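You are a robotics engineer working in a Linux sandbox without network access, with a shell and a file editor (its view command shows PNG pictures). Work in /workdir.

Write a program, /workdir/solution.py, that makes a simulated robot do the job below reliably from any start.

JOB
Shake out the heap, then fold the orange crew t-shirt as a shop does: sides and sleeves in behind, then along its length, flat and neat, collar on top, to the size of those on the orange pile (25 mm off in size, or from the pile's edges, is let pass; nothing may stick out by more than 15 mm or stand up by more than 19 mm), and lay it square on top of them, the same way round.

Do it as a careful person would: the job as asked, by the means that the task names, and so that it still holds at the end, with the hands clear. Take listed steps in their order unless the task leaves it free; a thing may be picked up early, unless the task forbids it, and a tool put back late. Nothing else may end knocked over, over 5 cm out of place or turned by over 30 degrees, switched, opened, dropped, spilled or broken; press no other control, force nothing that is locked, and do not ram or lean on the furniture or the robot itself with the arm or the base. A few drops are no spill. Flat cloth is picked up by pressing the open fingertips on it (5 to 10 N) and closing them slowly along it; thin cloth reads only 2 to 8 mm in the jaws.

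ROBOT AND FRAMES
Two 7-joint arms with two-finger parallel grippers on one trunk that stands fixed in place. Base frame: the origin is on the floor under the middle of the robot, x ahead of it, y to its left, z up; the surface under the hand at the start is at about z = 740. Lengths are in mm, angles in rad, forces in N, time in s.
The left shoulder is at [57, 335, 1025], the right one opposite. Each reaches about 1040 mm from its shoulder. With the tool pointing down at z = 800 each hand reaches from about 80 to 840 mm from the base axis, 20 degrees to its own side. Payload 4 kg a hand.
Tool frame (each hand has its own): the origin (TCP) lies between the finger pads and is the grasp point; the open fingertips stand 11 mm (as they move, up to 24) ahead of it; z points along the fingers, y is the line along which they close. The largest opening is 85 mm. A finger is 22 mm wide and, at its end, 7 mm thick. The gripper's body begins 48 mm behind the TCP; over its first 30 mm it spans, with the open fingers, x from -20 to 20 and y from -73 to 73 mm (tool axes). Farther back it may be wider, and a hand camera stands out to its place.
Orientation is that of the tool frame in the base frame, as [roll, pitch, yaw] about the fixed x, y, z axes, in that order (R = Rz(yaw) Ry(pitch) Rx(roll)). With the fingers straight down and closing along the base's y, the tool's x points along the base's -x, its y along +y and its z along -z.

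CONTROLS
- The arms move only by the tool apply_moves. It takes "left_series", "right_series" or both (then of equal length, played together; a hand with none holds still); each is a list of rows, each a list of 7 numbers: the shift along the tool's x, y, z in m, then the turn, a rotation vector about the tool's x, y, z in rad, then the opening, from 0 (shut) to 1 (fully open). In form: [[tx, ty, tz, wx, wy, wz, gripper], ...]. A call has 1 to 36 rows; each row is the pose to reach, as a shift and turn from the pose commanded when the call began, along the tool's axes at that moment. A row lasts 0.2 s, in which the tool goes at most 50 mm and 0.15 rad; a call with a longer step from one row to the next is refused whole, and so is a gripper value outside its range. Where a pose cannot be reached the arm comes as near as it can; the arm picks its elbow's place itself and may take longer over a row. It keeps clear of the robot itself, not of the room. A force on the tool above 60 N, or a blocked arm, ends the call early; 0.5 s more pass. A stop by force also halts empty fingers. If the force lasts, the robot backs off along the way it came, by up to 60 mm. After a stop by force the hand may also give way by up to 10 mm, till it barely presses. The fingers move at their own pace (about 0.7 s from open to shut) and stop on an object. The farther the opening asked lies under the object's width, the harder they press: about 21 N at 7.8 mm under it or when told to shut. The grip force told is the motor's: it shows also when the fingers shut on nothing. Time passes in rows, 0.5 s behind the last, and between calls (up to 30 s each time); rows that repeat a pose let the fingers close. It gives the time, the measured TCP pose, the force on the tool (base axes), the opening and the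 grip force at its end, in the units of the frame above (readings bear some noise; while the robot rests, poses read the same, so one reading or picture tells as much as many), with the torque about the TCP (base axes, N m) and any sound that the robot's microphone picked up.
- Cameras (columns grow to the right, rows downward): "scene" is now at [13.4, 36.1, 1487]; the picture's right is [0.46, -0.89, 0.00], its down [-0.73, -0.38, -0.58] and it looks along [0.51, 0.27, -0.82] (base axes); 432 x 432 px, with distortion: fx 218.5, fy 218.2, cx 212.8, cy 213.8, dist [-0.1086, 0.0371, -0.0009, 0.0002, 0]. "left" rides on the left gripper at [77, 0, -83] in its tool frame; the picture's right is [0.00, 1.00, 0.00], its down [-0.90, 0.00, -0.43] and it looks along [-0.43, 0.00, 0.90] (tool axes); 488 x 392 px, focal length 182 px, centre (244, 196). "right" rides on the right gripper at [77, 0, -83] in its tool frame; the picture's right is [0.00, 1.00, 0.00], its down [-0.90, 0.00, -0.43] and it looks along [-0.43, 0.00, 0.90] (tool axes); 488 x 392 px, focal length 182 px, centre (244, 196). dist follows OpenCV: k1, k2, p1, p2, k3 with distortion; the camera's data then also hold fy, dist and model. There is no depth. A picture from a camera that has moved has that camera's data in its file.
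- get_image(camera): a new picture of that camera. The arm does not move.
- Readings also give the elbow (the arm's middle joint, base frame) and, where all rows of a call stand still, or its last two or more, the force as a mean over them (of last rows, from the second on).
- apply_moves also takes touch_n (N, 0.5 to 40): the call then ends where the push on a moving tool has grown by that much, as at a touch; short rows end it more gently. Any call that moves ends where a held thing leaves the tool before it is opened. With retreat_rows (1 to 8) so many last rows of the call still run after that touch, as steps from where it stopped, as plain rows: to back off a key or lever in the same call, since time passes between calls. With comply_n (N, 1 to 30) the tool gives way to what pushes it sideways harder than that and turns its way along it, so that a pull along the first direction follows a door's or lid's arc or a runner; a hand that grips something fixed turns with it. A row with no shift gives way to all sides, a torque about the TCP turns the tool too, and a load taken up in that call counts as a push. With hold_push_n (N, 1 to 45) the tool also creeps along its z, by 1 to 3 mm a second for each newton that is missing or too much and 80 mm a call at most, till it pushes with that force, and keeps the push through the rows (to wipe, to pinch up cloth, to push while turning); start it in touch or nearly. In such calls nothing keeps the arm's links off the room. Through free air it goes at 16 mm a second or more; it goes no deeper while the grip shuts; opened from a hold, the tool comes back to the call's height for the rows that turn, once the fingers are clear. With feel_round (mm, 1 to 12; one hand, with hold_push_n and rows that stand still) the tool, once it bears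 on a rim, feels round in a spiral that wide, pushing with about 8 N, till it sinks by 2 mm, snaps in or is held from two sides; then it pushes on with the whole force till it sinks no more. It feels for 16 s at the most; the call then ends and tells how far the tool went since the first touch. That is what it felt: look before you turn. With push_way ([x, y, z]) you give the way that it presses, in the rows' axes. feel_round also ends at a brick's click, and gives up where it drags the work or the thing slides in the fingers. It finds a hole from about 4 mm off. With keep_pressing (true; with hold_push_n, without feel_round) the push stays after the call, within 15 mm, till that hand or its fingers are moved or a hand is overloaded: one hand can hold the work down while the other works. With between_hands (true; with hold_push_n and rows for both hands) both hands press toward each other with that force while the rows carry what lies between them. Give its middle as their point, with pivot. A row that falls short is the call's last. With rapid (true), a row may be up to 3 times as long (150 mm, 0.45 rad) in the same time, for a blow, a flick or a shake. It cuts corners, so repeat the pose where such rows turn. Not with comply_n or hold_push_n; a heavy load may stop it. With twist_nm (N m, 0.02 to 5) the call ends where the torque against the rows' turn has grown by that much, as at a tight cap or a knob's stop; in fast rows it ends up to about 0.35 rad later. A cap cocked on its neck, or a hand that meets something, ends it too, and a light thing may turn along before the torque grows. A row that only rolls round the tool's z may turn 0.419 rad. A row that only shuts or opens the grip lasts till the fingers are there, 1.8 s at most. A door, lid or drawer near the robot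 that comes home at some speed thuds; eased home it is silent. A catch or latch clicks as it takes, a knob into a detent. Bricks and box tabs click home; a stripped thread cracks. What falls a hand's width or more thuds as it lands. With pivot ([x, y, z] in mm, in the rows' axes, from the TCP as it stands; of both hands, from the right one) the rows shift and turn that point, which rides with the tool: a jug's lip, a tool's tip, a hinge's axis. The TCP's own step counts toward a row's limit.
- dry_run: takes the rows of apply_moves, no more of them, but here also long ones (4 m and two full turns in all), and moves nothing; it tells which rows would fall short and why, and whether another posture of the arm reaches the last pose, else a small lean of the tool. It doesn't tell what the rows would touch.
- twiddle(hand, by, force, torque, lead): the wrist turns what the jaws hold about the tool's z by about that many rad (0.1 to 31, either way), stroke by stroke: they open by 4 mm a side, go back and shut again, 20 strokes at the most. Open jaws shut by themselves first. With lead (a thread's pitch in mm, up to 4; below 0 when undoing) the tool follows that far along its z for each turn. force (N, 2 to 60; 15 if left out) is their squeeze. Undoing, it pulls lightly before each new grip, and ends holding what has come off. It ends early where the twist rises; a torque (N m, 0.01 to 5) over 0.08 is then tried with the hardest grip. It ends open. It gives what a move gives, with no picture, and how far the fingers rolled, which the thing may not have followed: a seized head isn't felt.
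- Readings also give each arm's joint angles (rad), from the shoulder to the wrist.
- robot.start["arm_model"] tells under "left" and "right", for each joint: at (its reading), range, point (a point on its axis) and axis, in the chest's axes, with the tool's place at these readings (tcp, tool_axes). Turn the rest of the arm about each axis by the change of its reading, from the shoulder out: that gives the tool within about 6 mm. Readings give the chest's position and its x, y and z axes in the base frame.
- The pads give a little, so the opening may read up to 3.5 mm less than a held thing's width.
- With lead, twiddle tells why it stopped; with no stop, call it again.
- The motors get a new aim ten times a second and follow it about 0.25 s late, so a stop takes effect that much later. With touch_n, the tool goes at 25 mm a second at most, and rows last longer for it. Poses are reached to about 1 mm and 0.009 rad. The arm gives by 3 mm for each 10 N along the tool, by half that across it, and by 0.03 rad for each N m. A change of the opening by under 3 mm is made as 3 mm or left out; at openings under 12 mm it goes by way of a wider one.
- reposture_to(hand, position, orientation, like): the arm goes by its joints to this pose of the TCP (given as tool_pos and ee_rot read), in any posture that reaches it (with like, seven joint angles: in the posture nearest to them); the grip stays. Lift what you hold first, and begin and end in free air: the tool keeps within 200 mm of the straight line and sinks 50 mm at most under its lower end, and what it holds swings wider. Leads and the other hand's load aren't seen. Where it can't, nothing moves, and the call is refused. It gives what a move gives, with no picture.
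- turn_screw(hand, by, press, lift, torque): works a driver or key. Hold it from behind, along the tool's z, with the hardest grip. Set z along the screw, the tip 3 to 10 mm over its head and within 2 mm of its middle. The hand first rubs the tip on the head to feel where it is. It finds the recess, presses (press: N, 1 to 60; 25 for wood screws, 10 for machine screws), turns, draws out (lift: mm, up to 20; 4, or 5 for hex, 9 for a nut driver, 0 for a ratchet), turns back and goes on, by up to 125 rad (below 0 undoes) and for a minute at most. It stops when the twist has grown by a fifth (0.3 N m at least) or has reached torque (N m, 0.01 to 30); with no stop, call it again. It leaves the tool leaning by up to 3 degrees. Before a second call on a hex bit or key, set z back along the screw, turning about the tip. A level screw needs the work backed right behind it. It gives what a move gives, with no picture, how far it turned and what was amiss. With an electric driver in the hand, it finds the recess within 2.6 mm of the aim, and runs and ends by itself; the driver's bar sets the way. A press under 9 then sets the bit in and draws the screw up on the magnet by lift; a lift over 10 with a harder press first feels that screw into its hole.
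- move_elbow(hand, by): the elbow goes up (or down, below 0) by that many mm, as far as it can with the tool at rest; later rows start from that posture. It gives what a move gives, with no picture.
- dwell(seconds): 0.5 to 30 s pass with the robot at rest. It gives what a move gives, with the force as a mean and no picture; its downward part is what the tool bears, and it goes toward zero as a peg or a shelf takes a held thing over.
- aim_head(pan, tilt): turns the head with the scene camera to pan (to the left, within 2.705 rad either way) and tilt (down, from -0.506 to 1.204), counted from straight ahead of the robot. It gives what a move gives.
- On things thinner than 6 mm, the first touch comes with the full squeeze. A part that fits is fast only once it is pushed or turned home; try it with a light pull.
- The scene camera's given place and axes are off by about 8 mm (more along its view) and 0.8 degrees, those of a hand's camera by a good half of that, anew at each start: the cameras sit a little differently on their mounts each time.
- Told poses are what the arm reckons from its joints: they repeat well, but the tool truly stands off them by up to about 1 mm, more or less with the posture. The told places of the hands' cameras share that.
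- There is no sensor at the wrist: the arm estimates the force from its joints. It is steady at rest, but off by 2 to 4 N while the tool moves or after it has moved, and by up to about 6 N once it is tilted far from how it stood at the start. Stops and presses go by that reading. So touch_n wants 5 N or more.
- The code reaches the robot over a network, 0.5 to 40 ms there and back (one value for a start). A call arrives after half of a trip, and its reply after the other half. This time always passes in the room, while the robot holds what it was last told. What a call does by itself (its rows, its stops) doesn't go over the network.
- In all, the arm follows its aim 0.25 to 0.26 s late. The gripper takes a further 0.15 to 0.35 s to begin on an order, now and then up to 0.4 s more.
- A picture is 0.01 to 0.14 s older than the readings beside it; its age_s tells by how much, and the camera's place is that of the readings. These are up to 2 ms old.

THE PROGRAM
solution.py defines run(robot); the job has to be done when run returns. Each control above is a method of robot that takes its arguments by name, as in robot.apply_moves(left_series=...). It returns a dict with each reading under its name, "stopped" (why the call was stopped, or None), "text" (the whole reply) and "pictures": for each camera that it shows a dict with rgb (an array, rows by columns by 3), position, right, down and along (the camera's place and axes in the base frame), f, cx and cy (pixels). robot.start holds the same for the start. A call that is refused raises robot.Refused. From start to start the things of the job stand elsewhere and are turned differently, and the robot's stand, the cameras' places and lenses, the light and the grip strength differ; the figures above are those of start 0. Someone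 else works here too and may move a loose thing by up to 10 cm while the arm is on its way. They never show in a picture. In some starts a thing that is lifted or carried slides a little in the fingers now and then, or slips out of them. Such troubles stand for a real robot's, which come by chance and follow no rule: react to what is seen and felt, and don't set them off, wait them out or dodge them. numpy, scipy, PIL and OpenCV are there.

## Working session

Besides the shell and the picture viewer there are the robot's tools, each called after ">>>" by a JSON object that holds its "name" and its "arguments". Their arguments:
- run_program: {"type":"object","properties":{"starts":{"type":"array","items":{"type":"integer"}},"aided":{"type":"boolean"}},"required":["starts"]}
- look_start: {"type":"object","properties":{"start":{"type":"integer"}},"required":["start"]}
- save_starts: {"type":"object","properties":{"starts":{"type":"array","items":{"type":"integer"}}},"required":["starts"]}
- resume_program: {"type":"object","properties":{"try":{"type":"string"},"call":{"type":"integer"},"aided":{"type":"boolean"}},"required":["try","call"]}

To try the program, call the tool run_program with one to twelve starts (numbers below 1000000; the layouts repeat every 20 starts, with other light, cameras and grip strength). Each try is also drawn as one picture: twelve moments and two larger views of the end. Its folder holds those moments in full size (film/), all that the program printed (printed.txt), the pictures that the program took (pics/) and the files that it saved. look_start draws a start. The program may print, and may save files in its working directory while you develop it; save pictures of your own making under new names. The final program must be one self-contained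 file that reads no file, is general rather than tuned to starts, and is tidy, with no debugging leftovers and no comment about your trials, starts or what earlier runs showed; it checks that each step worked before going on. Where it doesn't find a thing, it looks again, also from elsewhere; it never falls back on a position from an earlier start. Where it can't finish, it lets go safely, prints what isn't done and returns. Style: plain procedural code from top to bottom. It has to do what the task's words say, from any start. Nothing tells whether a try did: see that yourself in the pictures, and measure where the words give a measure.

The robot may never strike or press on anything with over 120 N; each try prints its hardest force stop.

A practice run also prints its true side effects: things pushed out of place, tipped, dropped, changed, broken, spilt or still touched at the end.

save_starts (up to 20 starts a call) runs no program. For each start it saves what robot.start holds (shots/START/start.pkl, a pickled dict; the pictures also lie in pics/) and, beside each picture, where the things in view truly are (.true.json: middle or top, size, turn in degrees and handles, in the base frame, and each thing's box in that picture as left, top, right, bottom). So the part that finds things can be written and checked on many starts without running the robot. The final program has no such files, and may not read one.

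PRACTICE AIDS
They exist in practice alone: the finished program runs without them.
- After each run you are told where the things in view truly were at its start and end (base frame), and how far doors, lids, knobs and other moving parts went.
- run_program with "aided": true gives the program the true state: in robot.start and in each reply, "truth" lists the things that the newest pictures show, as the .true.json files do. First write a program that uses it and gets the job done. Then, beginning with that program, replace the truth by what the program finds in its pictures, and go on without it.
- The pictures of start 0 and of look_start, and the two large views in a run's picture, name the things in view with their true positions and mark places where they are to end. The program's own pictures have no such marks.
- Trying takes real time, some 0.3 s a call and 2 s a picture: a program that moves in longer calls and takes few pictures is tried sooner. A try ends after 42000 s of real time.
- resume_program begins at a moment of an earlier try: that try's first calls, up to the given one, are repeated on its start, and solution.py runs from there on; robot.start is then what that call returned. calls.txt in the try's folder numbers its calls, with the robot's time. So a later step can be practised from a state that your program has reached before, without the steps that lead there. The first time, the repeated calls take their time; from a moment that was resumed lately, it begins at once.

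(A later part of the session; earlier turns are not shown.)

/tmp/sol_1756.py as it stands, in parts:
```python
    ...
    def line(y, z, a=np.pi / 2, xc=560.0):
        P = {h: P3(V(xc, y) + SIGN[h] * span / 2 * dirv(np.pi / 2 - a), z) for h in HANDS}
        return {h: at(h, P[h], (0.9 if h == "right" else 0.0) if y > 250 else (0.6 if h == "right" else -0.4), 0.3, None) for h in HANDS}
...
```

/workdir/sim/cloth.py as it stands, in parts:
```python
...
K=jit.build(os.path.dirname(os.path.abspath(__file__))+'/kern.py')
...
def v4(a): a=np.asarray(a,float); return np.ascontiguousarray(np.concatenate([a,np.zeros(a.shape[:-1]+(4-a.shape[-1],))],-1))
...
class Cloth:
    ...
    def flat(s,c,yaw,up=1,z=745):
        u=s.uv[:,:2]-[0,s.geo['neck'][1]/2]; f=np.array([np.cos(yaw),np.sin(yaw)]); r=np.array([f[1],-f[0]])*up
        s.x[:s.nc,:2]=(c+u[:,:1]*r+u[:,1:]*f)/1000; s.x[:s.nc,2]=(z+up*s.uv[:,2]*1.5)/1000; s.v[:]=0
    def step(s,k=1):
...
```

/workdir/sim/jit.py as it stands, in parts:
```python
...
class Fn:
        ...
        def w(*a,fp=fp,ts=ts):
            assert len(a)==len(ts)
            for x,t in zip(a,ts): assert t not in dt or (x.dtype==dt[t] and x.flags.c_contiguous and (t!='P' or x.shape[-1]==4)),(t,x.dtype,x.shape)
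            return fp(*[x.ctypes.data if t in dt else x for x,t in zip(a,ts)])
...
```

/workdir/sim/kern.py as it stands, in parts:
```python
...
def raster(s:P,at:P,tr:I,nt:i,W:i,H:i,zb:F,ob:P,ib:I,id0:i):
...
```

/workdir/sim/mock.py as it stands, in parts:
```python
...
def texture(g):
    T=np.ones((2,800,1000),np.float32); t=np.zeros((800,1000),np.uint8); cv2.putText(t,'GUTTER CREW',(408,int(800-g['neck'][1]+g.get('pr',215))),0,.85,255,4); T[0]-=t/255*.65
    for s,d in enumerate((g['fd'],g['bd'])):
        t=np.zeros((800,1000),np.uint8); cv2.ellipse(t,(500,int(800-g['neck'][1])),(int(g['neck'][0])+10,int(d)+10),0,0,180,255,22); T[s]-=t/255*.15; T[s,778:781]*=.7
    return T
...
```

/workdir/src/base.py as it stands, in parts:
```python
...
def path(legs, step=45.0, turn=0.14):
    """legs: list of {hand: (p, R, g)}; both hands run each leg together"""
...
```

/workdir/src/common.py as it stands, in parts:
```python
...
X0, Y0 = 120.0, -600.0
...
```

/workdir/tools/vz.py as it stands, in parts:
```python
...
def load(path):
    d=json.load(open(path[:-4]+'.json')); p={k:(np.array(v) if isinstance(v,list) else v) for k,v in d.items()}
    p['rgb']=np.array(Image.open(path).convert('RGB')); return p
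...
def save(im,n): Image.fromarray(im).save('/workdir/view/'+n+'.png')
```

View /workdir/view/a.png

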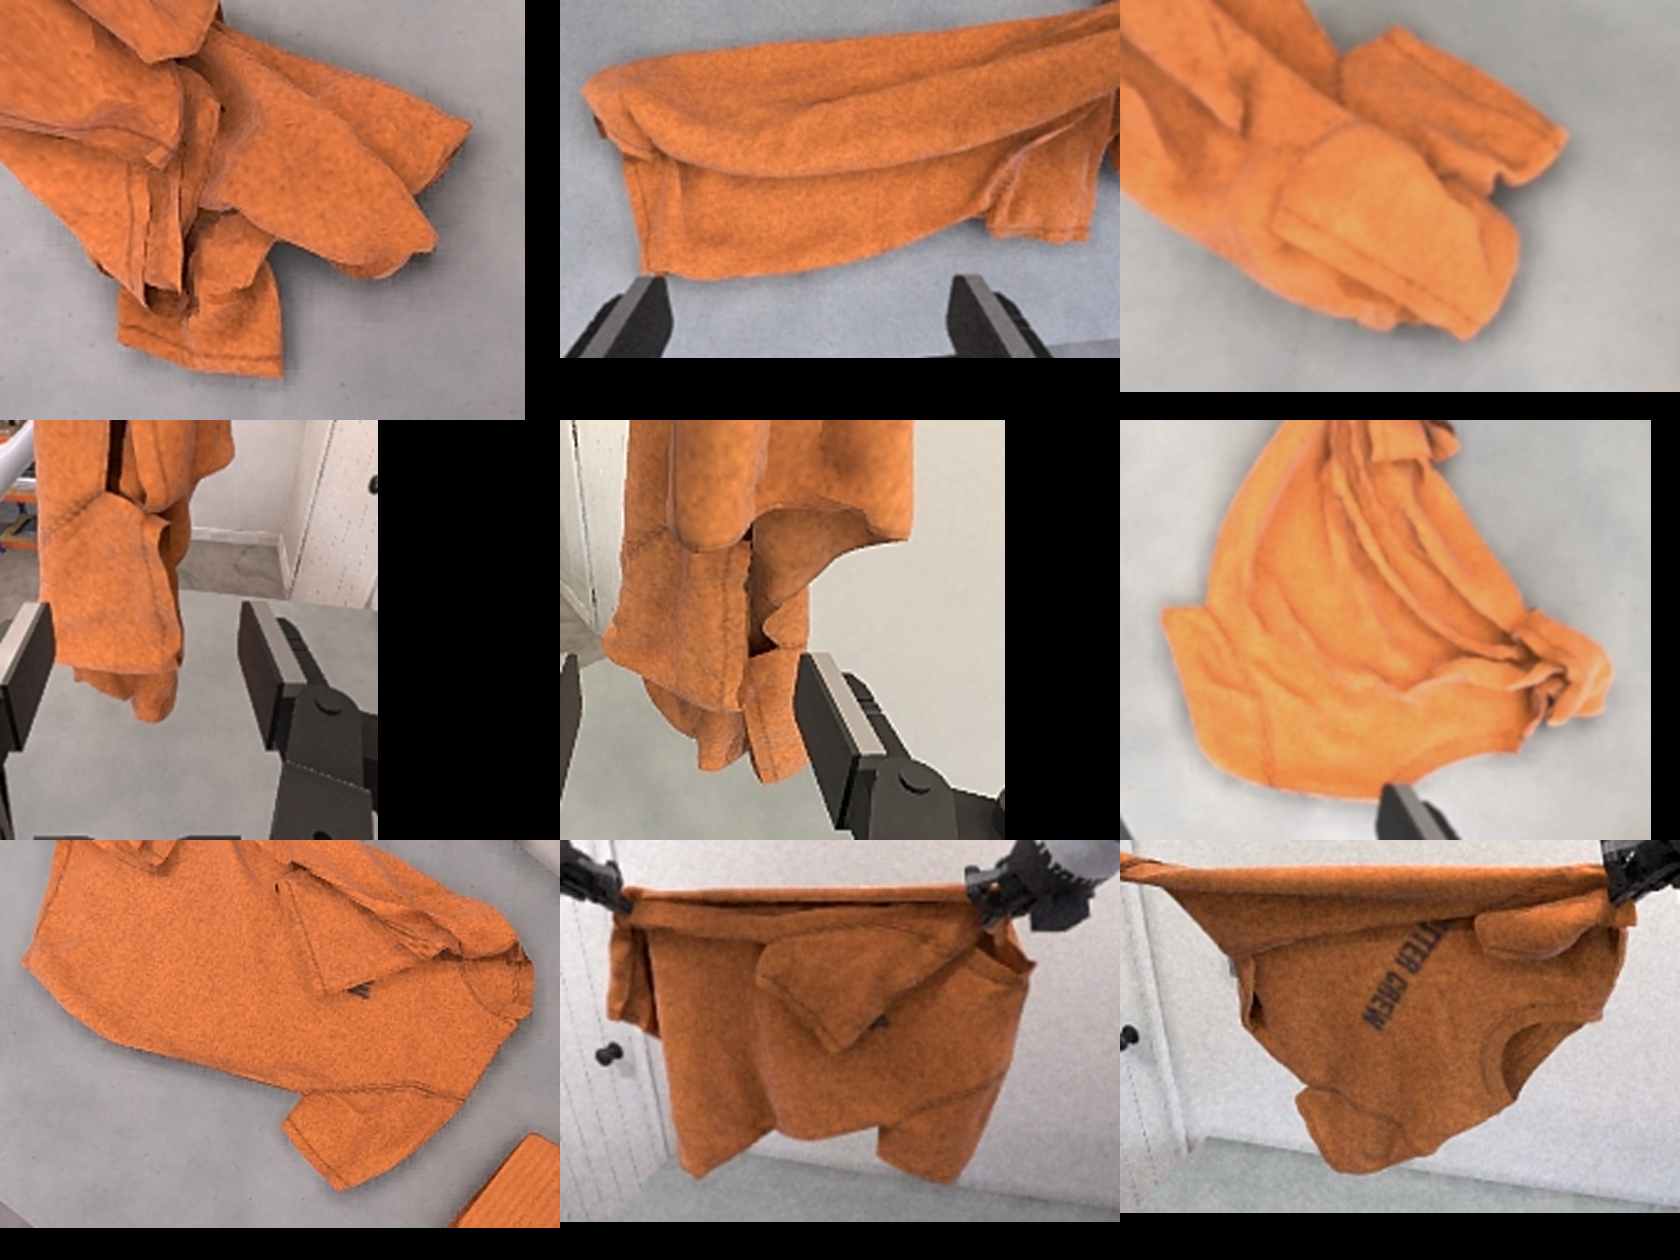

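```bash
cd /workdir; sed -i 's/^GEO=.*/GEO=dict(hem=(255,0),pit=(255,415),cuff=(298,392),tip=(365,500),sh=(210,620),neck=(75,672),fd=85,bd=22)/' sim/cloth.py; rm -rf sim/heaps; cat > sim/pins.py <<'E'
import sys,os,time; sys.path[:0]=['/workdir/sim','/workdir/tools']
import numpy as np, cv2, cloth, mock
from cloth import K,v4
from PIL import Image
class Sim:
    def __init__(s,**par):
        s.c=c=cloth.Cloth(par={**cloth.PAR,**par}); s.tex=mock.texture(c.geo); s.g={}; s.ims=[]; s.t=0; s.pile=None
    @property
    def X(s): return s.c.x[:s.c.nc,:3]*1000
    def setpile(s,x,y,a): s.c.box[8:12]=[x/1000,y/1000,np.cos(a),np.sin(a)]; s.pile=(x,y,a)
    def node(s,u,v): return int(np.argmin(np.linalg.norm(s.c.uv[:,:2]-[u,v],axis=1)))
    def at(s,u,v): return s.X[s.node(u,v)]
    def grab(s,h,p,r=16,mat=False):
        X=s.X; d=np.linalg.norm((s.c.uv[:,:2] if mat else X[:,:2])-np.array(p[:2]),axis=1); i=np.where(d<max(r,d.min()+5))[0]
        s.g[h]=[i,X[i].mean(0)]; s.c.w[i]=0; return X[i].mean(0)
    def drop(s,*hs):
        for h in hs or list(s.g): s.c.w[s.g.pop(h)[0]]=s.c.w0[0]
    def move(s,speed=250,**to):
        T=max(np.linalg.norm(np.array(p)-s.g[h][1]) for h,p in to.items())/speed; n=max(1,int(T/.0025))
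        for h,p in to.items(): s.c.v[s.g[h][0],:3]=(np.array(p)-s.g[h][1])/1000/(n*.0025); s.g[h][1]=np.array(p,float)
        s.c.step(n); s.t+=n*.0025
        for h in to: s.c.v[s.g[h][0]]=0
    def wait(s,T): s.c.step(int(T/.0025)); s.t+=T
    def view(s,o,al,r,f,W,H,X=None,height=False):
        c=s.c; X=s.X if X is None else X; dn=np.cross(al,r); z=(X-o)@al; uv=np.c_[W/2+f*((X-o)@r)/z,H/2+f*((X-o)@dn)/z,z]
        N=np.cross(X[c.tr[:,1]]-X[c.tr[:,0]],X[c.tr[:,2]]-X[c.tr[:,0]]); N/=np.linalg.norm(N,axis=1)[:,None]+1e-9; sg=np.sign(((o-X[c.tr[:,0]])*N).sum(1)); lit=(N*sg[:,None])@(np.array([-.45,.35,.82]))
        zb=np.full(W*H,1e9); ob=np.zeros((W*H,4)); ib=np.full(W*H,-1,np.int32)
        K.raster(v4(uv),v4(np.concatenate([c.uv[c.tr][:,:,:2],np.repeat((.6+.4*lit)[:,None,None],3,1),np.repeat(((c.side+0.)+(sg<0)*2)[:,None,None],3,1)],2).reshape(-1,4)),c.tr,len(c.tr),W,H,zb,ob,ib,0)
        m=ib>=0; q=ob[m]; sd=np.round(q[:,3]).astype(int); tx=np.where(sd<2,s.tex[sd%2,np.clip(800-q[:,1],0,799).astype(int),np.clip(q[:,0]+500,0,999).astype(int)],.7)
        img=np.full((W*H,3),140.); img[m]=(q[:,2]*tx)[:,None]*np.where((sd==0)[:,None],[240,130,60],[225,150,80]); zz=np.where(m,zb,zb[m].max()+3).reshape(H,W).astype(np.float32)
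        ao=np.clip(1-np.maximum(zz-cv2.GaussianBlur(zz,(0,0),2.5),0)/12,.5,1)
        return np.clip(img.reshape(H,W,3)*ao[...,None],0,255).astype(np.uint8)
    def top(s,c=(620,200),size=1000,px=330,txt='',X=None,below=False):
        k=-1 if below else 1
        im=s.view(np.array([c[0],c[1],740+k*1e5]),np.array([0,0,-1.*k]),np.array([0,-1.*k,0]),1e5*px/size,px,px,X); P=lambda p:(int(px/2-k*(p[1]-c[1])*px/size),int(px/2-(p[0]-c[0])*px/size))
        cv2.line(im,P((245,2000)),P((245,-2000)),(60,60,60))
        if s.pile:
            x,y,a=s.pile; f=np.array([np.cos(a),np.sin(a)]); r=np.array([-f[1],f[0]]); cv2.polylines(im,[np.array([P([x,y]+f*u+r*v) for u,v in((186,143),(186,-143),(-186,-143),(-186,143))])],True,(0,0,255))
        for y in getattr(s,'lines',()): cv2.line(im,P((0,y)),P((1200,y)),(0,120,255))
        cv2.putText(im,txt+' zmax %.0f'%((s.X if X is None else X)[:,2].max()-740),(2,12),0,.42,(255,255,0)); s.ims.append(im); return im
    def side(s,o=(-100,200,1500),tgt=(560,200,1100),f=280,px=330,txt=''):
        o=np.array(o,float); al=np.array(tgt)-o; al/=np.linalg.norm(al); r=np.cross(al,[0,0,1]); r/=np.linalg.norm(r); im=s.view(o,al,r,f,px,px); cv2.putText(im,txt,(2,12),0,.42,(255,255,0)); s.ims.append(im)
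def sheet(ims,cols,name):
    ims=list(ims)
    while len(ims)%cols: ims.append(ims[0]*0)
    Image.fromarray(np.vstack([np.hstack(ims[i:i+cols]) for i in range(0,len(ims),cols)])).save(f'/workdir/view/{name}.png')
E
cat > /tmp/t1.py <<'E'
import sys; sys.path.insert(0,'/workdir/sim')
from pins import *
from multiprocessing import Pool
def f(B):
    t=time.time(); s=Sim(B=B); s.c.flat(np.array([600,330]),0); s.wait(.3)
    s.grab('l',(-230,25),mat=True); s.move(500,l=(540,200,1640)); s.move(400,l=(540,200,1530)); s.move(400,l=(540,200,1640)); s.wait(1.5); s.side(o=(30,20,1500),tgt=(540,200,1250),f=170,txt=str(B)); print(B,s.at(230,25)-[540,200,1640],s.X[:,2].min()-1640)
    s.grab('r',(230,25),mat=True); s.move(300,l=(560,420,1540),r=(560,-20,1540)); s.wait(1.5); s.side(o=(30,20,1500),tgt=(540,200,1250),f=170)
    s.move(300,l=(790,530,1370),r=(790,90,1370)); s.move(350,l=(560,550,1060),r=(560,110,1060)); s.move(350,l=(285,570,785),r=(285,130,785)); s.wait(.5); s.drop(); s.wait(1); s.top(c=(600,330),txt='mean %.1f'%(s.X[:,2].mean()-740))
    s.c.flat(np.array([600,330]),0); s.wait(.3); s.grab('l',(0,650),mat=True); s.move(500,l=(540,200,1540));s.wait(1); s.grab('r',(0,0),mat=True); s.move(400,l=(560,550,1400),r=(560,-70,1400)); s.wait(1.2); s.side(o=(30,20,1500),tgt=(540,200,1250),f=170)
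    s.move(300,l=(400,650,1120),r=(400,30,1120)); s.move(300,l=(830,650,830),r=(830,30,830)); s.drop(); s.wait(1); s.top(c=(600,330),txt='mean %.1f'%(s.X[:,2].mean()-740)); print(s.t,time.time()-t,s.c.nc)
    return s.ims
sheet(sum(Pool(2).map(f,[1.5e-6,5e-6,1.5e-5,4e-5]),[]),5,'a')
E
export OMP_NUM_THREADS=1 OPENBLAS_NUM_THREADS=1; time python3 /tmp/t1.py
```

```text
5e-06 [   7.70070135   71.51560591 -438.05035264] -772.3430765594288
21.735 27.00962519645691 1419
1.5e-05 [  -1.12276065   78.89277055 -438.61497295] -771.0904767386338
21.825 24.96968412399292 1419
1.5e-06 [  17.69929301   71.75508886 -436.59010472] -772.3411287595517
21.814999999999998 28.4504337310791 1419
4e-05 [ -15.80147223   86.67773385 -437.40348087] -771.1039924469611
21.825 26.462461471557617 1419
real	0m56.021s
user	1m46.497s
sys	0m0.268s
```

View /workdir/view/a.png

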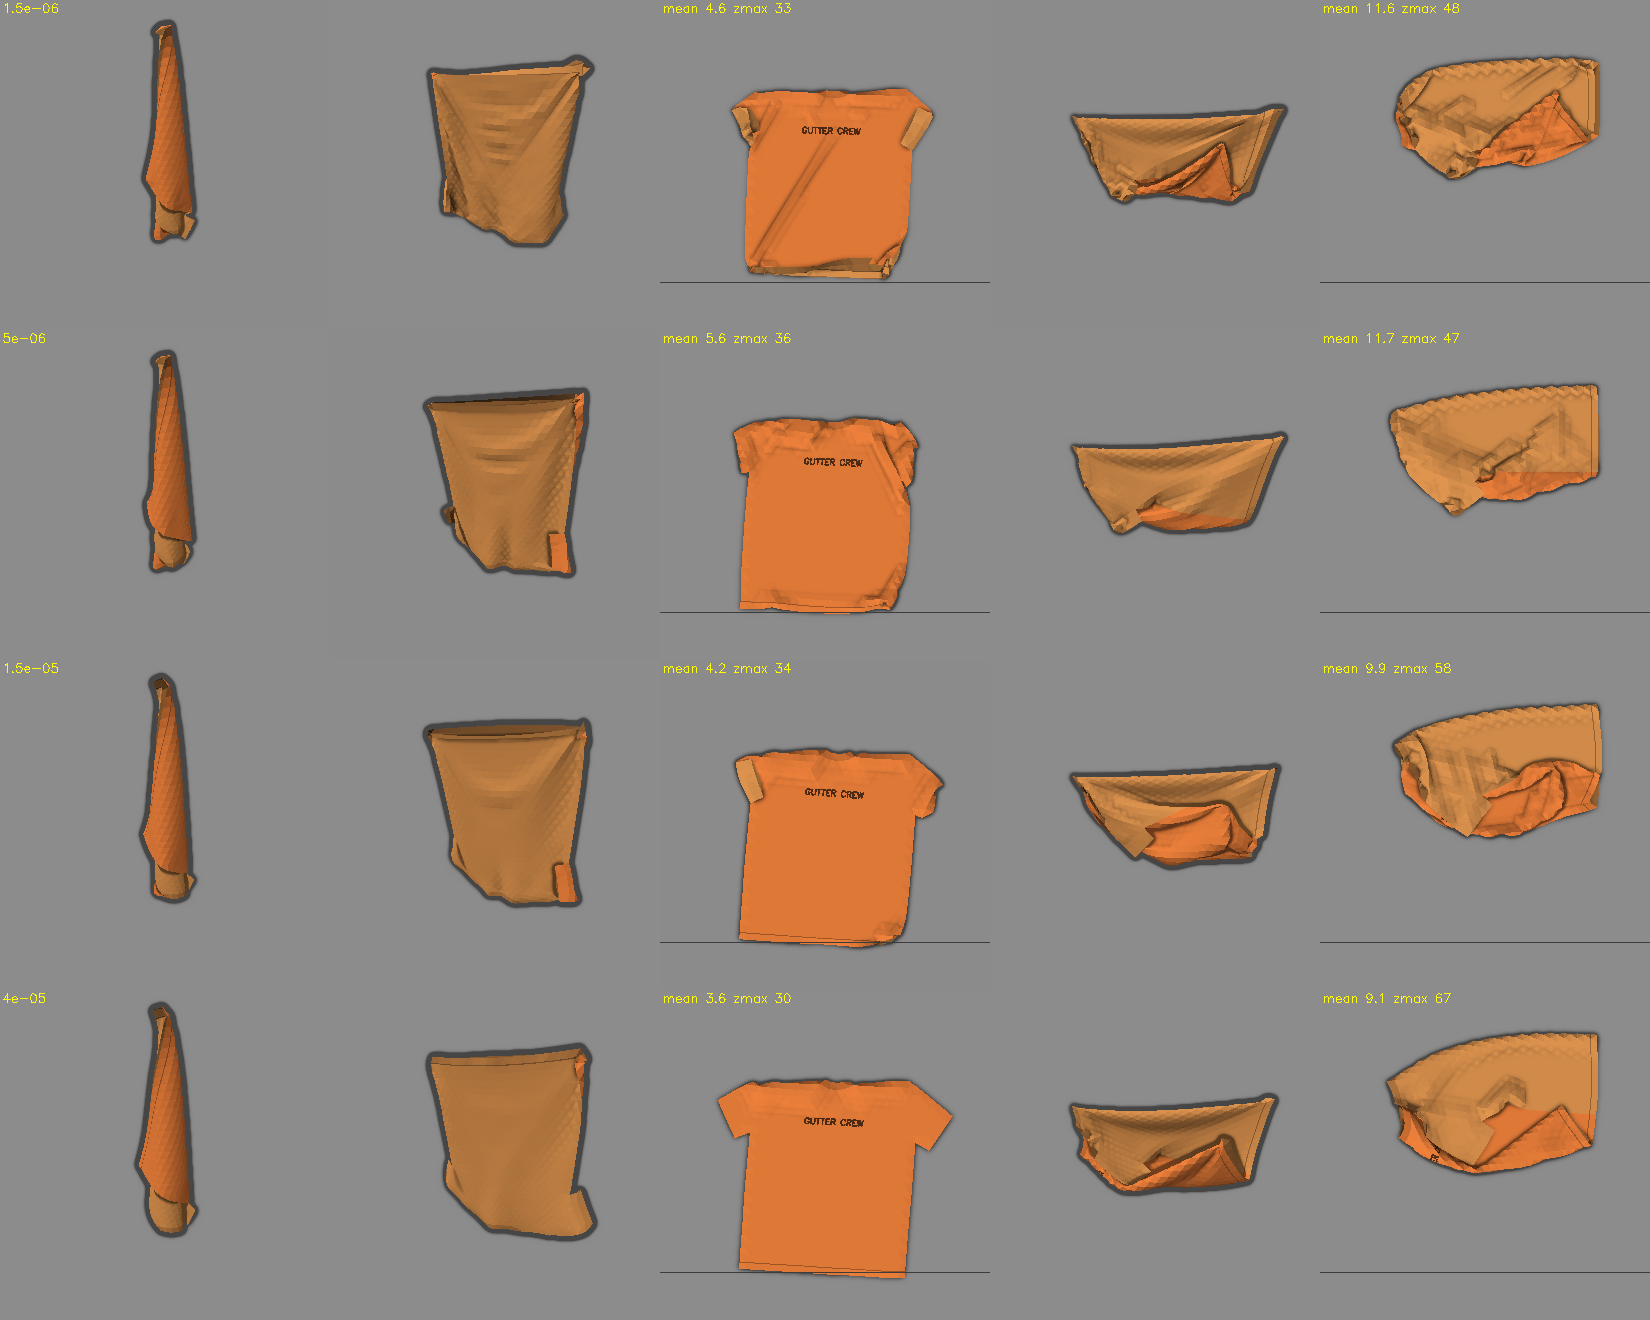

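```bash
cd /workdir; sed -i 's/B=5e-6/B=8e-6/' sim/cloth.py; cat > /tmp/t2.py <<'E'
import sys; sys.path.insert(0,'/workdir/sim')
from pins import *
from multiprocessing import Pool
C=330
def arc(s,pairs,k=.8,n=8):
    P={h:s.grab(h,p) for h,(p,q) in pairs.items()}
    for t in np.linspace(0,np.pi,n+1)[1:]:
        s.move(300,**{h:np.r_[P[h][:2]+(np.array(q)-P[h][:2])*(1-np.cos(t))/2,745+t*6+k*np.linalg.norm(q-P[h][:2])/2*np.sin(t)] for h,(p,q) in pairs.items()})
    s.wait(.3); s.drop(); s.wait(.5)
def f(a):
    v,k=a
    s=Sim(); s.c.flat(np.array([590,C]),np.pi,-1); s.wait(.3); s.lines=(C-143,C+143); X0=s.X.copy()
    def pair(u,v):
        i=s.node(u,v); q=X0[i,:2].copy(); sg=np.sign(q[1]-C); q[1]=C+sg*(2*137-abs(q[1]-C)); return s.X[i],q
    for sg in (1,-1):
        pts={'s':(sg*345,500),'h':(sg*245,15),'m':(sg*245,280),'k':(sg*270,560)}
        for w in v.split(): arc(s,{c:pair(*pts[c]) for c in w},k); s.top(c=(600,C),size=800,px=280,txt=v+' %.1f'%k) if sg==1 or w==v.split()[-1] else 0
    while len(s.ims)<4: s.ims.append(s.ims[0]*0)
    s.top(c=(600,C),size=800,px=280,below=True)
    return s.ims
sheet(sum(Pool(2).map(f,[('sh',.8),('s h',.9),('s h',.5),('h s',.9),('m s h',.9),('s h s',.9)]),[]),5,'a')
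E
export OMP_NUM_THREADS=1 OPENBLAS_NUM_THREADS=1; time python3 /tmp/t2.py
```

```text
multiprocessing.pool.RemoteTraceback: 
"""
Traceback (most recent call last):
  File "/tmp/t2.py", line 17, in f
    for w in v.split(): arc(s,{c:pair(*pts[c]) for c in w},k); s.top(c=(600,C),size=800,px=280,txt=v+' %.1f'%k) if sg==1 or w==v.split()[-1] else 0
                        ~~~^^^^^^^^^^^^^^^^^^^^^^^^^^^^^^^^^^
  File "/tmp/t2.py", line 8, in arc
    s.move(300,**{h:np.r_[P[h][:2]+(np.array(q)-P[h][:2])*(1-np.cos(t))/2,745+t*6+k*np.linalg.norm(q-P[h][:2])/2*np.sin(t)] for h,(p,q) in pairs.items()})
    ~~~~~~^^^^^^^^^^^^^^^^^^^^^^^^^^^^^^^^^^^^^^^^^^^^^^^^^^^^^^^^^^^^^^^^^^^^^^^^^^^^^^^^^^^^^^^^^^^^^^^^^^^^^^^^^^^^^^^^^^^^^^^^^^^^^^^^^^^^^^^^^^^^^^^^
TypeError: Sim.move() got multiple values for argument 's'
"""

The above exception was the direct cause of the following exception:

Traceback (most recent call last):
  File "/tmp/t2.py", line 21, in <module>
    sheet(sum(Pool(2).map(f,[('sh',.8),('s h',.9),('s h',.5),('h s',.9),('m s h',.9),('s h s',.9)]),[]),5,'a')
              ~~~~~~~~~~~^^^^^^^^^^^^^^^^^^^^^^^^^^^^^^^^^^^^^^^^^^^^^^^^^^^^^^^^^^^^^^^^^^^^^^^^^^
TypeError: Sim.move() got multiple values for argument 's'

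real	0m4.767s
user	0m8.710s
sys	0m0.115s
```

View /workdir/view/a.png

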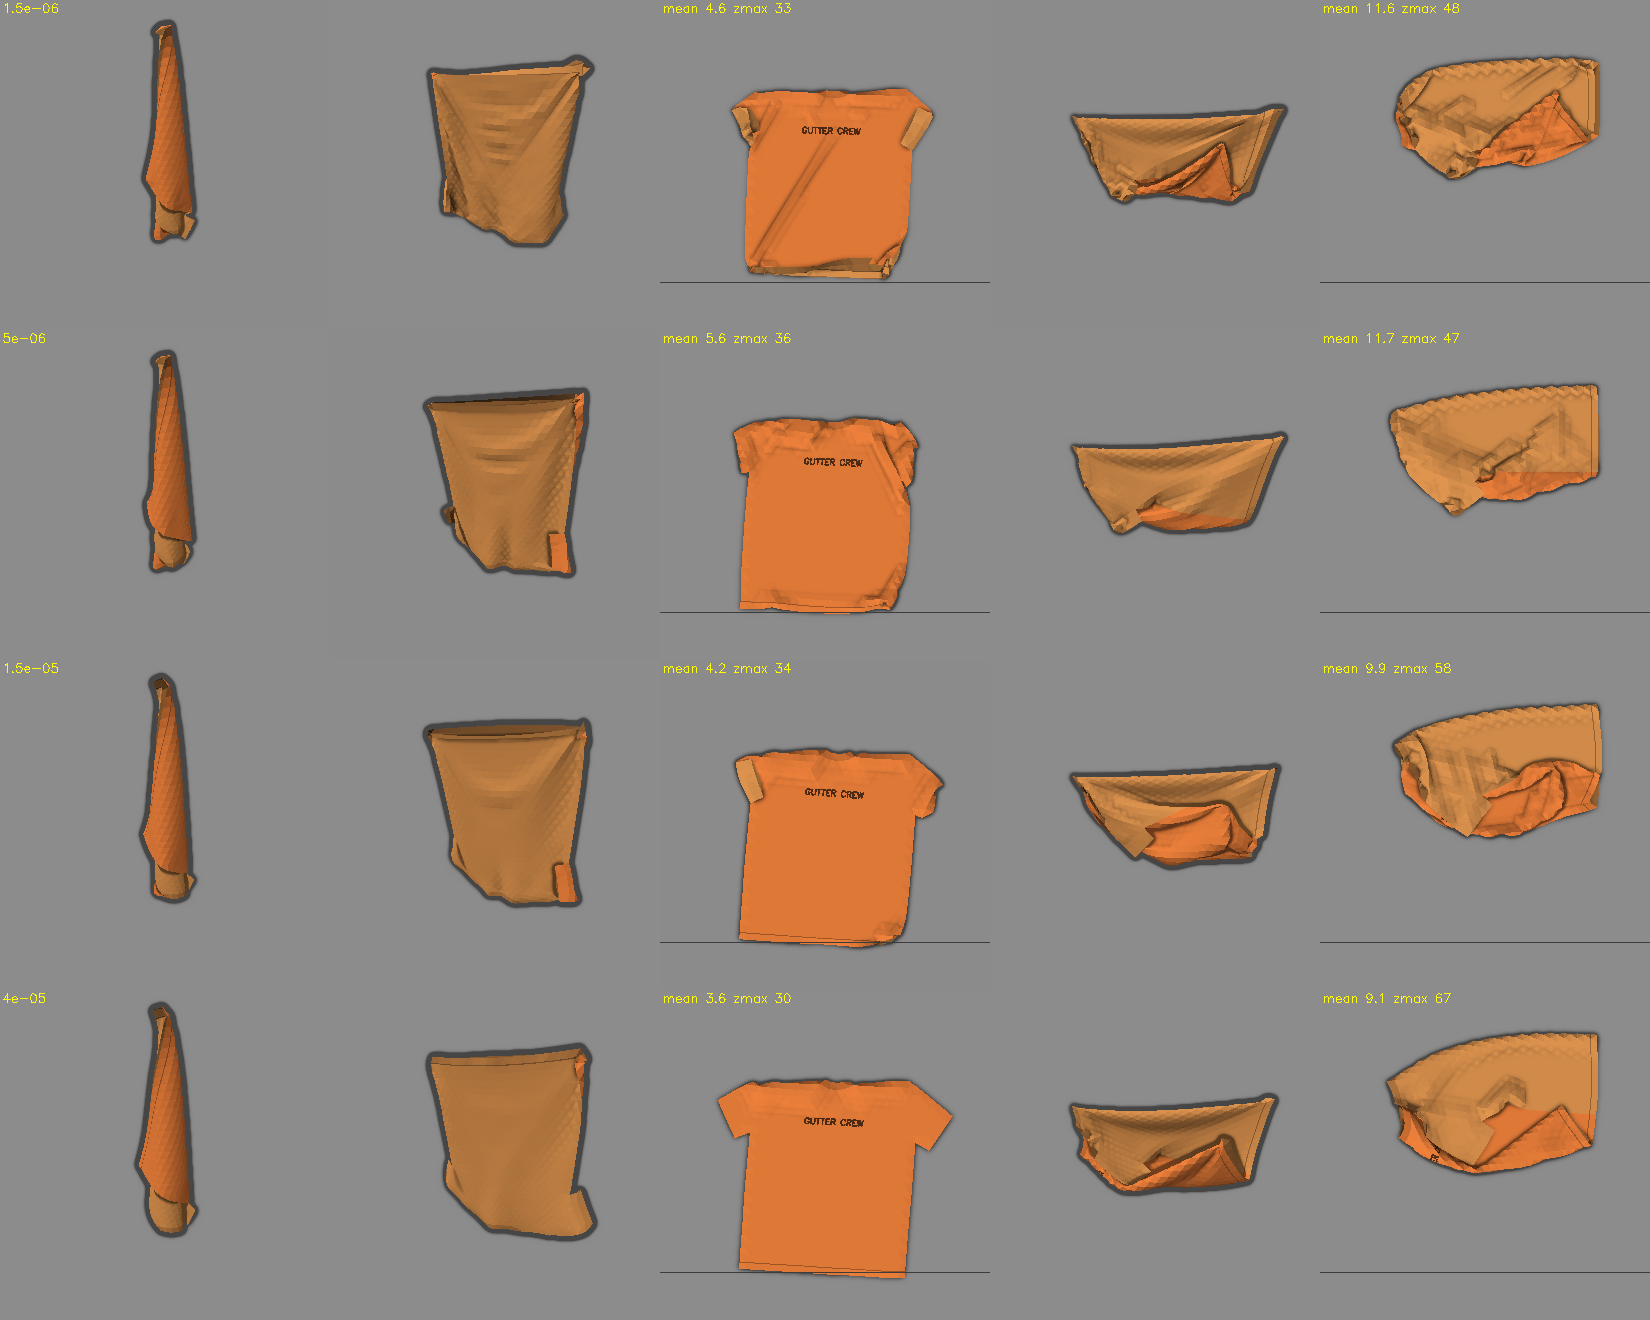

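```bash
cd /workdir; sed -i 's/def move(s,speed=250,\*\*to)/def move(s,speed=250,\/,**to)/' sim/pins.py; export OMP_NUM_THREADS=1 OPENBLAS_NUM_THREADS=1; time python3 /tmp/t2.py 2>&1 | tail -5
```

```text
real	0m45.370s
user	1m25.731s
sys	0m0.150s
```

View /workdir/view/a.png

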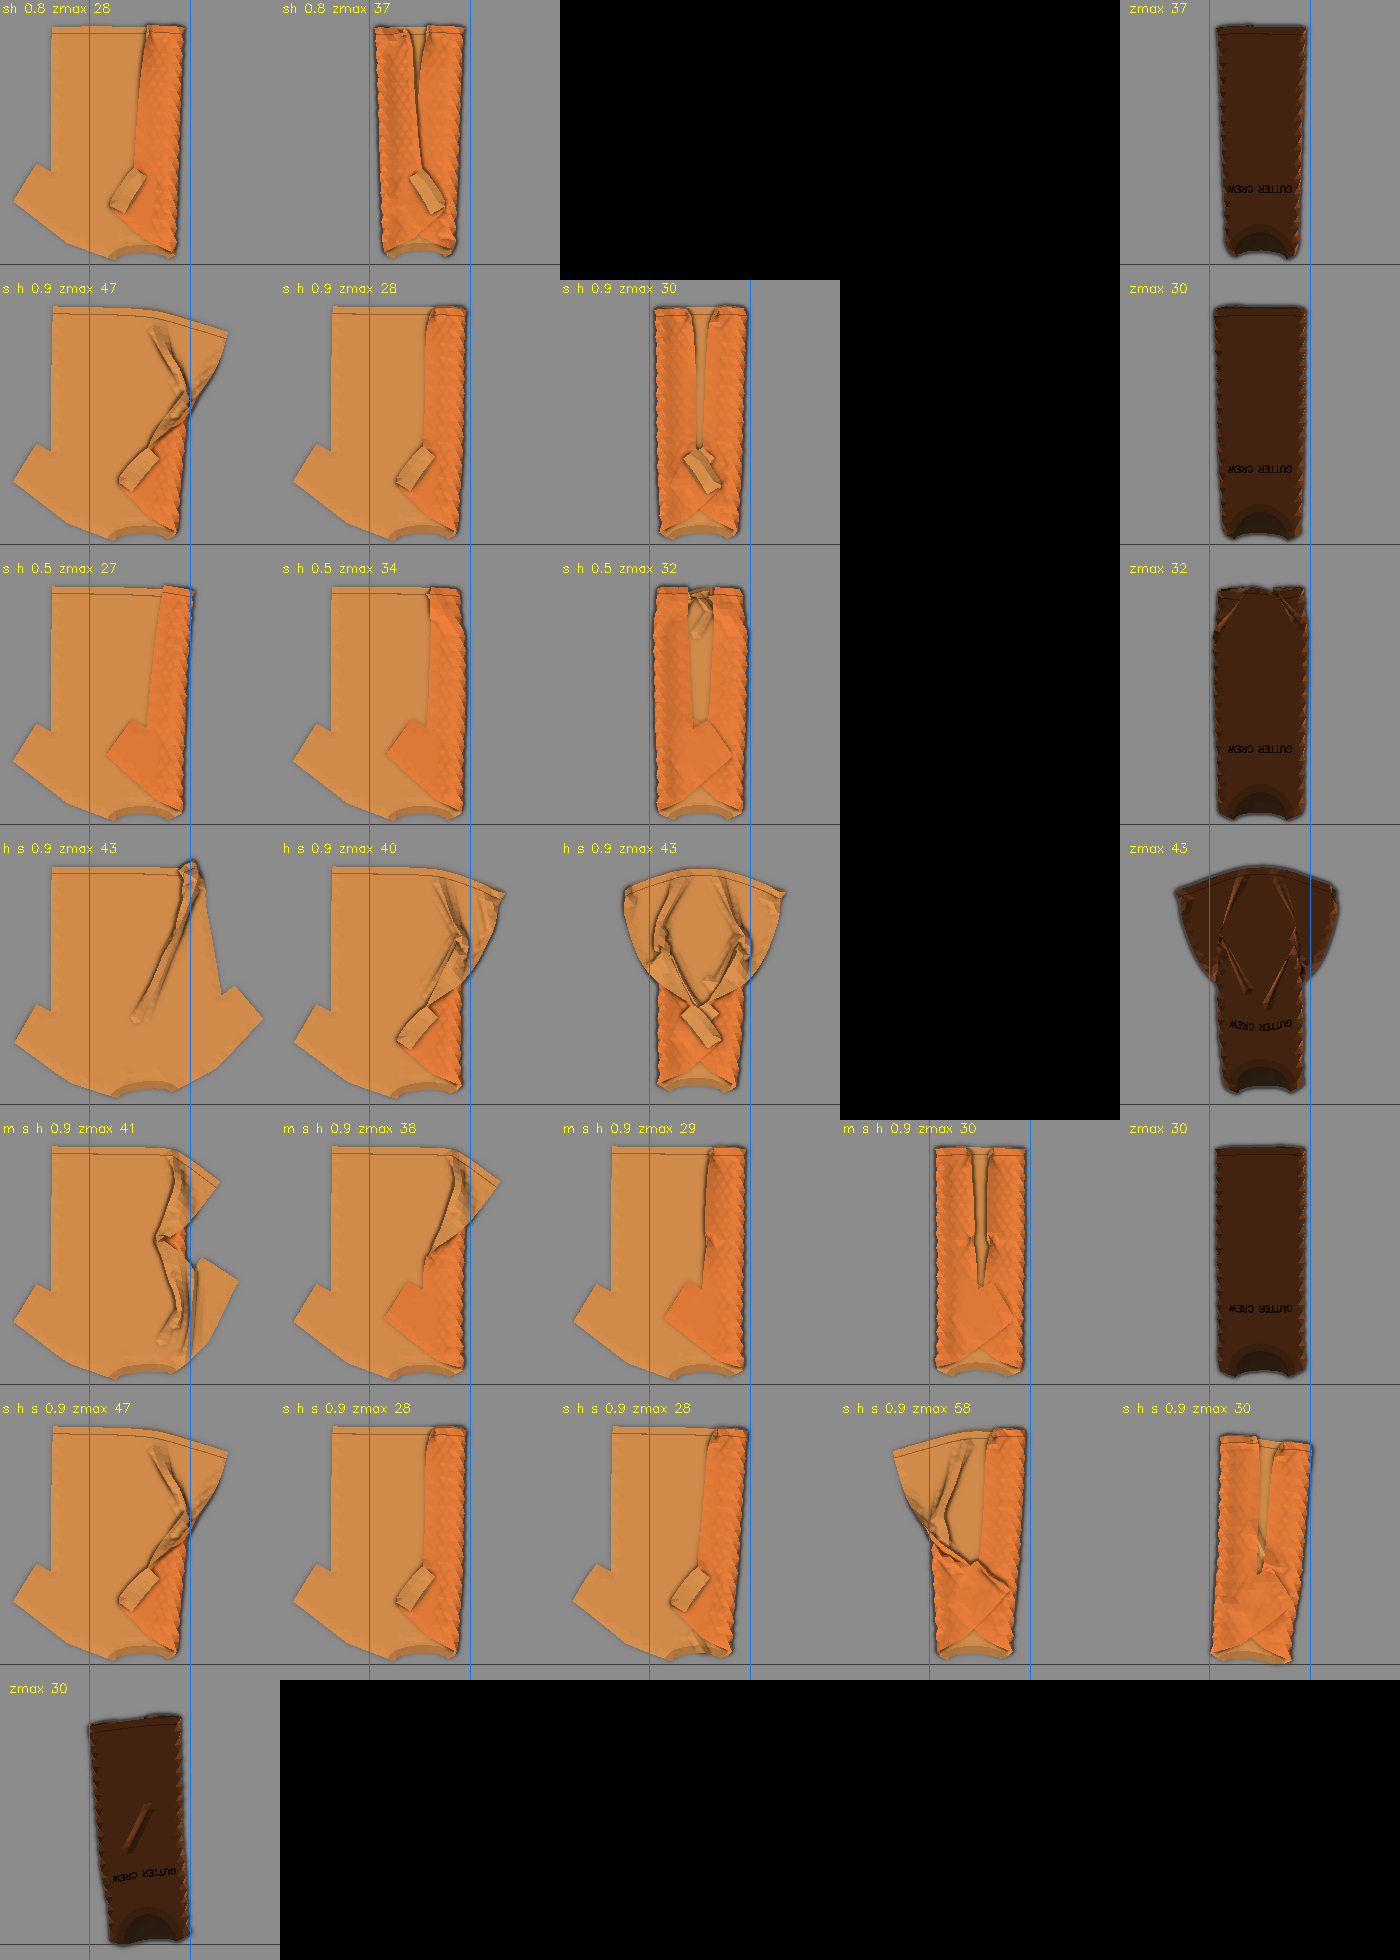

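```bash
cd /workdir; cat > /tmp/t3.py <<'E'
import sys,os; sys.path.insert(0,'/workdir/sim')
from pins import *
from multiprocessing import Pool
C=250
def arc(s,pairs,k=.8,n=8,z1=764):
    P={h:s.grab(h,p) for h,(p,q) in pairs.items()}
    for t in np.linspace(0,np.pi,n+1)[1:]:
        s.move(300,**{h:np.r_[P[h][:2]+(np.array(q)-P[h][:2])*(1-np.cos(t))/2,P[h][2]+t/np.pi*(z1-P[h][2])+k*np.linalg.norm(q-P[h][:2])/2*np.sin(t)] for h,(p,q) in pairs.items()})
    s.wait(.3); s.drop(); s.wait(.5)
def strip(B):
    s=Sim(B=B); f=f'/tmp/strip{B}.npy'
    if os.path.exists(f): s.c.x[:]=np.load(f); return s
    s.c.flat(np.array([590,C]),np.pi,-1); s.wait(.3); X0=s.X.copy()
    def pair(u,v):
        i=s.node(u,v); q=X0[i,:2].copy(); sg=np.sign(q[1]-C); q[1]=C+sg*(2*156-abs(q[1]-C)); return s.X[i],q
    for sg in (1,-1):
        for p in ((sg*345,500),(sg*245,15)): arc(s,{'a':pair(*p)},.65)
    np.save(f,s.c.x); return s
def two(s,sp,x,y,z,w=128): s.move(sp,l=(x,y+w,z),r=(x,y-w,z))
def f(a):
    v,B=a
    s=strip(B); px,py=640,-250; s.setpile(px,py,0); T=lambda t='':s.top(c=(600,0),size=900,px=280,txt=t); Sd=lambda:s.side(o=(1300,500,1300),tgt=(600,-100,1000),f=330,px=280)
    T(v+' %g'%B); X=s.X; x0=X[:,0].min(); hem=X[:,0].max()
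    if v=='2':
        s.grab('l',(x0+40,C+128)); s.grab('r',(x0+40,C-128))
        two(s,300,500,C,1050); two(s,300,800,C,1400); two(s,300,px-186+300,py,1440); s.wait(.7); Sd()
        two(s,200,px-186+300,py,1410); two(s,250,px-186-10,py,1125); Sd()
        for t in np.linspace(np.pi/2,0,5)[1:]: two(s,250,px-176+322*np.cos(t),py,810+315*np.sin(t))
    else:
        e=hem+(45 if v=='4' else 0)-12
        arc(s,{'l':((x0+40,C+128),np.array([e,C+128])),'r':((x0+40,C-128),np.array([e,C-128]))},.8,z1=785); T('folded'); X=s.X; x1=X[:,0].min(); print(v,B,'packet',X[:,0].max()-x1,np.ptp(X[:,1]))
        if v=='4':
            s.grab('l',(x1+15,C+125),20); s.grab('r',(x1+15,C-125),20); two(s,300,x1+120,C,1000,125); two(s,300,x1+300,C,1180,125); two(s,300,px+186+20,py,1180,125); s.wait(.5); Sd()
            two(s,200,px+186,py,1140,125); two(s,250,px-170,py,810,125)
        if v=='6':
            s.grab('l',(e,C+125),20); s.grab('r',(e,C-125),20); two(s,300,e-100,C,1000,125); two(s,300,e-280,C,1150,125); two(s,300,px-186,py,1150,125); s.wait(.5); Sd()
            two(s,200,px-186,py,1100,125)
            for t in np.linspace(np.pi/2,0,5)[1:]: two(s,250,px-176+322*np.cos(t),py,810+290*np.sin(t),125)
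        if v=='5':
            a=s.grab('l',(x1+18,C-128),20); b=s.grab('r',(e-5,C-128),20); d=np.array([px-176-x1,py-C,0]); 
            s.move(200,l=a+[d[0]*.3,-50,90],r=b+[d[0]*.3,-50,90]); s.move(200,l=a+[d[0],d[1]*.5,110],r=b+[d[0],d[1]*.5,110]); Sd(); s.move(200,l=a+d+[0,40,90],r=b+d+[0,40,90]); s.move(200,l=a+d+[0,0,48],r=b+d+[0,0,48])
    s.wait(.3); s.drop(); s.wait(1); s.top(c=(px,py),size=500,px=280); s.side(o=(px+500,py+400,950),tgt=(px,py,790),f=400,px=280)
    return s.ims
Pool(2).map(lambda_:=None or (lambda b:0),[]) if 0 else 0
def pre(B): strip(B)
Pool(2).map(pre,[4e-6,1.5e-5])
R=Pool(2).map(f,[(v,B) for v in '2456' for B in (4e-6,1.5e-5)],1)
sheet(sum([R[i][1:]+R[i+1][2:] for i in range(0,8,2)],[]),7,'a')
E
export OMP_NUM_THREADS=1 OPENBLAS_NUM_THREADS=1; time python3 /tmp/t3.py 2>&1 | tail -12
```

```text
4 1.5e-05 packet 398.43960166642773 377.5590221017489
5 4e-06 packet 356.8935624639298 315.71753372401434
6 4e-06 packet 356.8935624639298 315.71753372401434
4 4e-06 packet 372.54491386242603 304.5923419599624
5 1.5e-05 packet 370.91184358654345 370.78126723242906
6 1.5e-05 packet 370.91184358654345 370.78126723242906
real	1m17.238s
user	2m30.770s
sys	0m0.172s
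```

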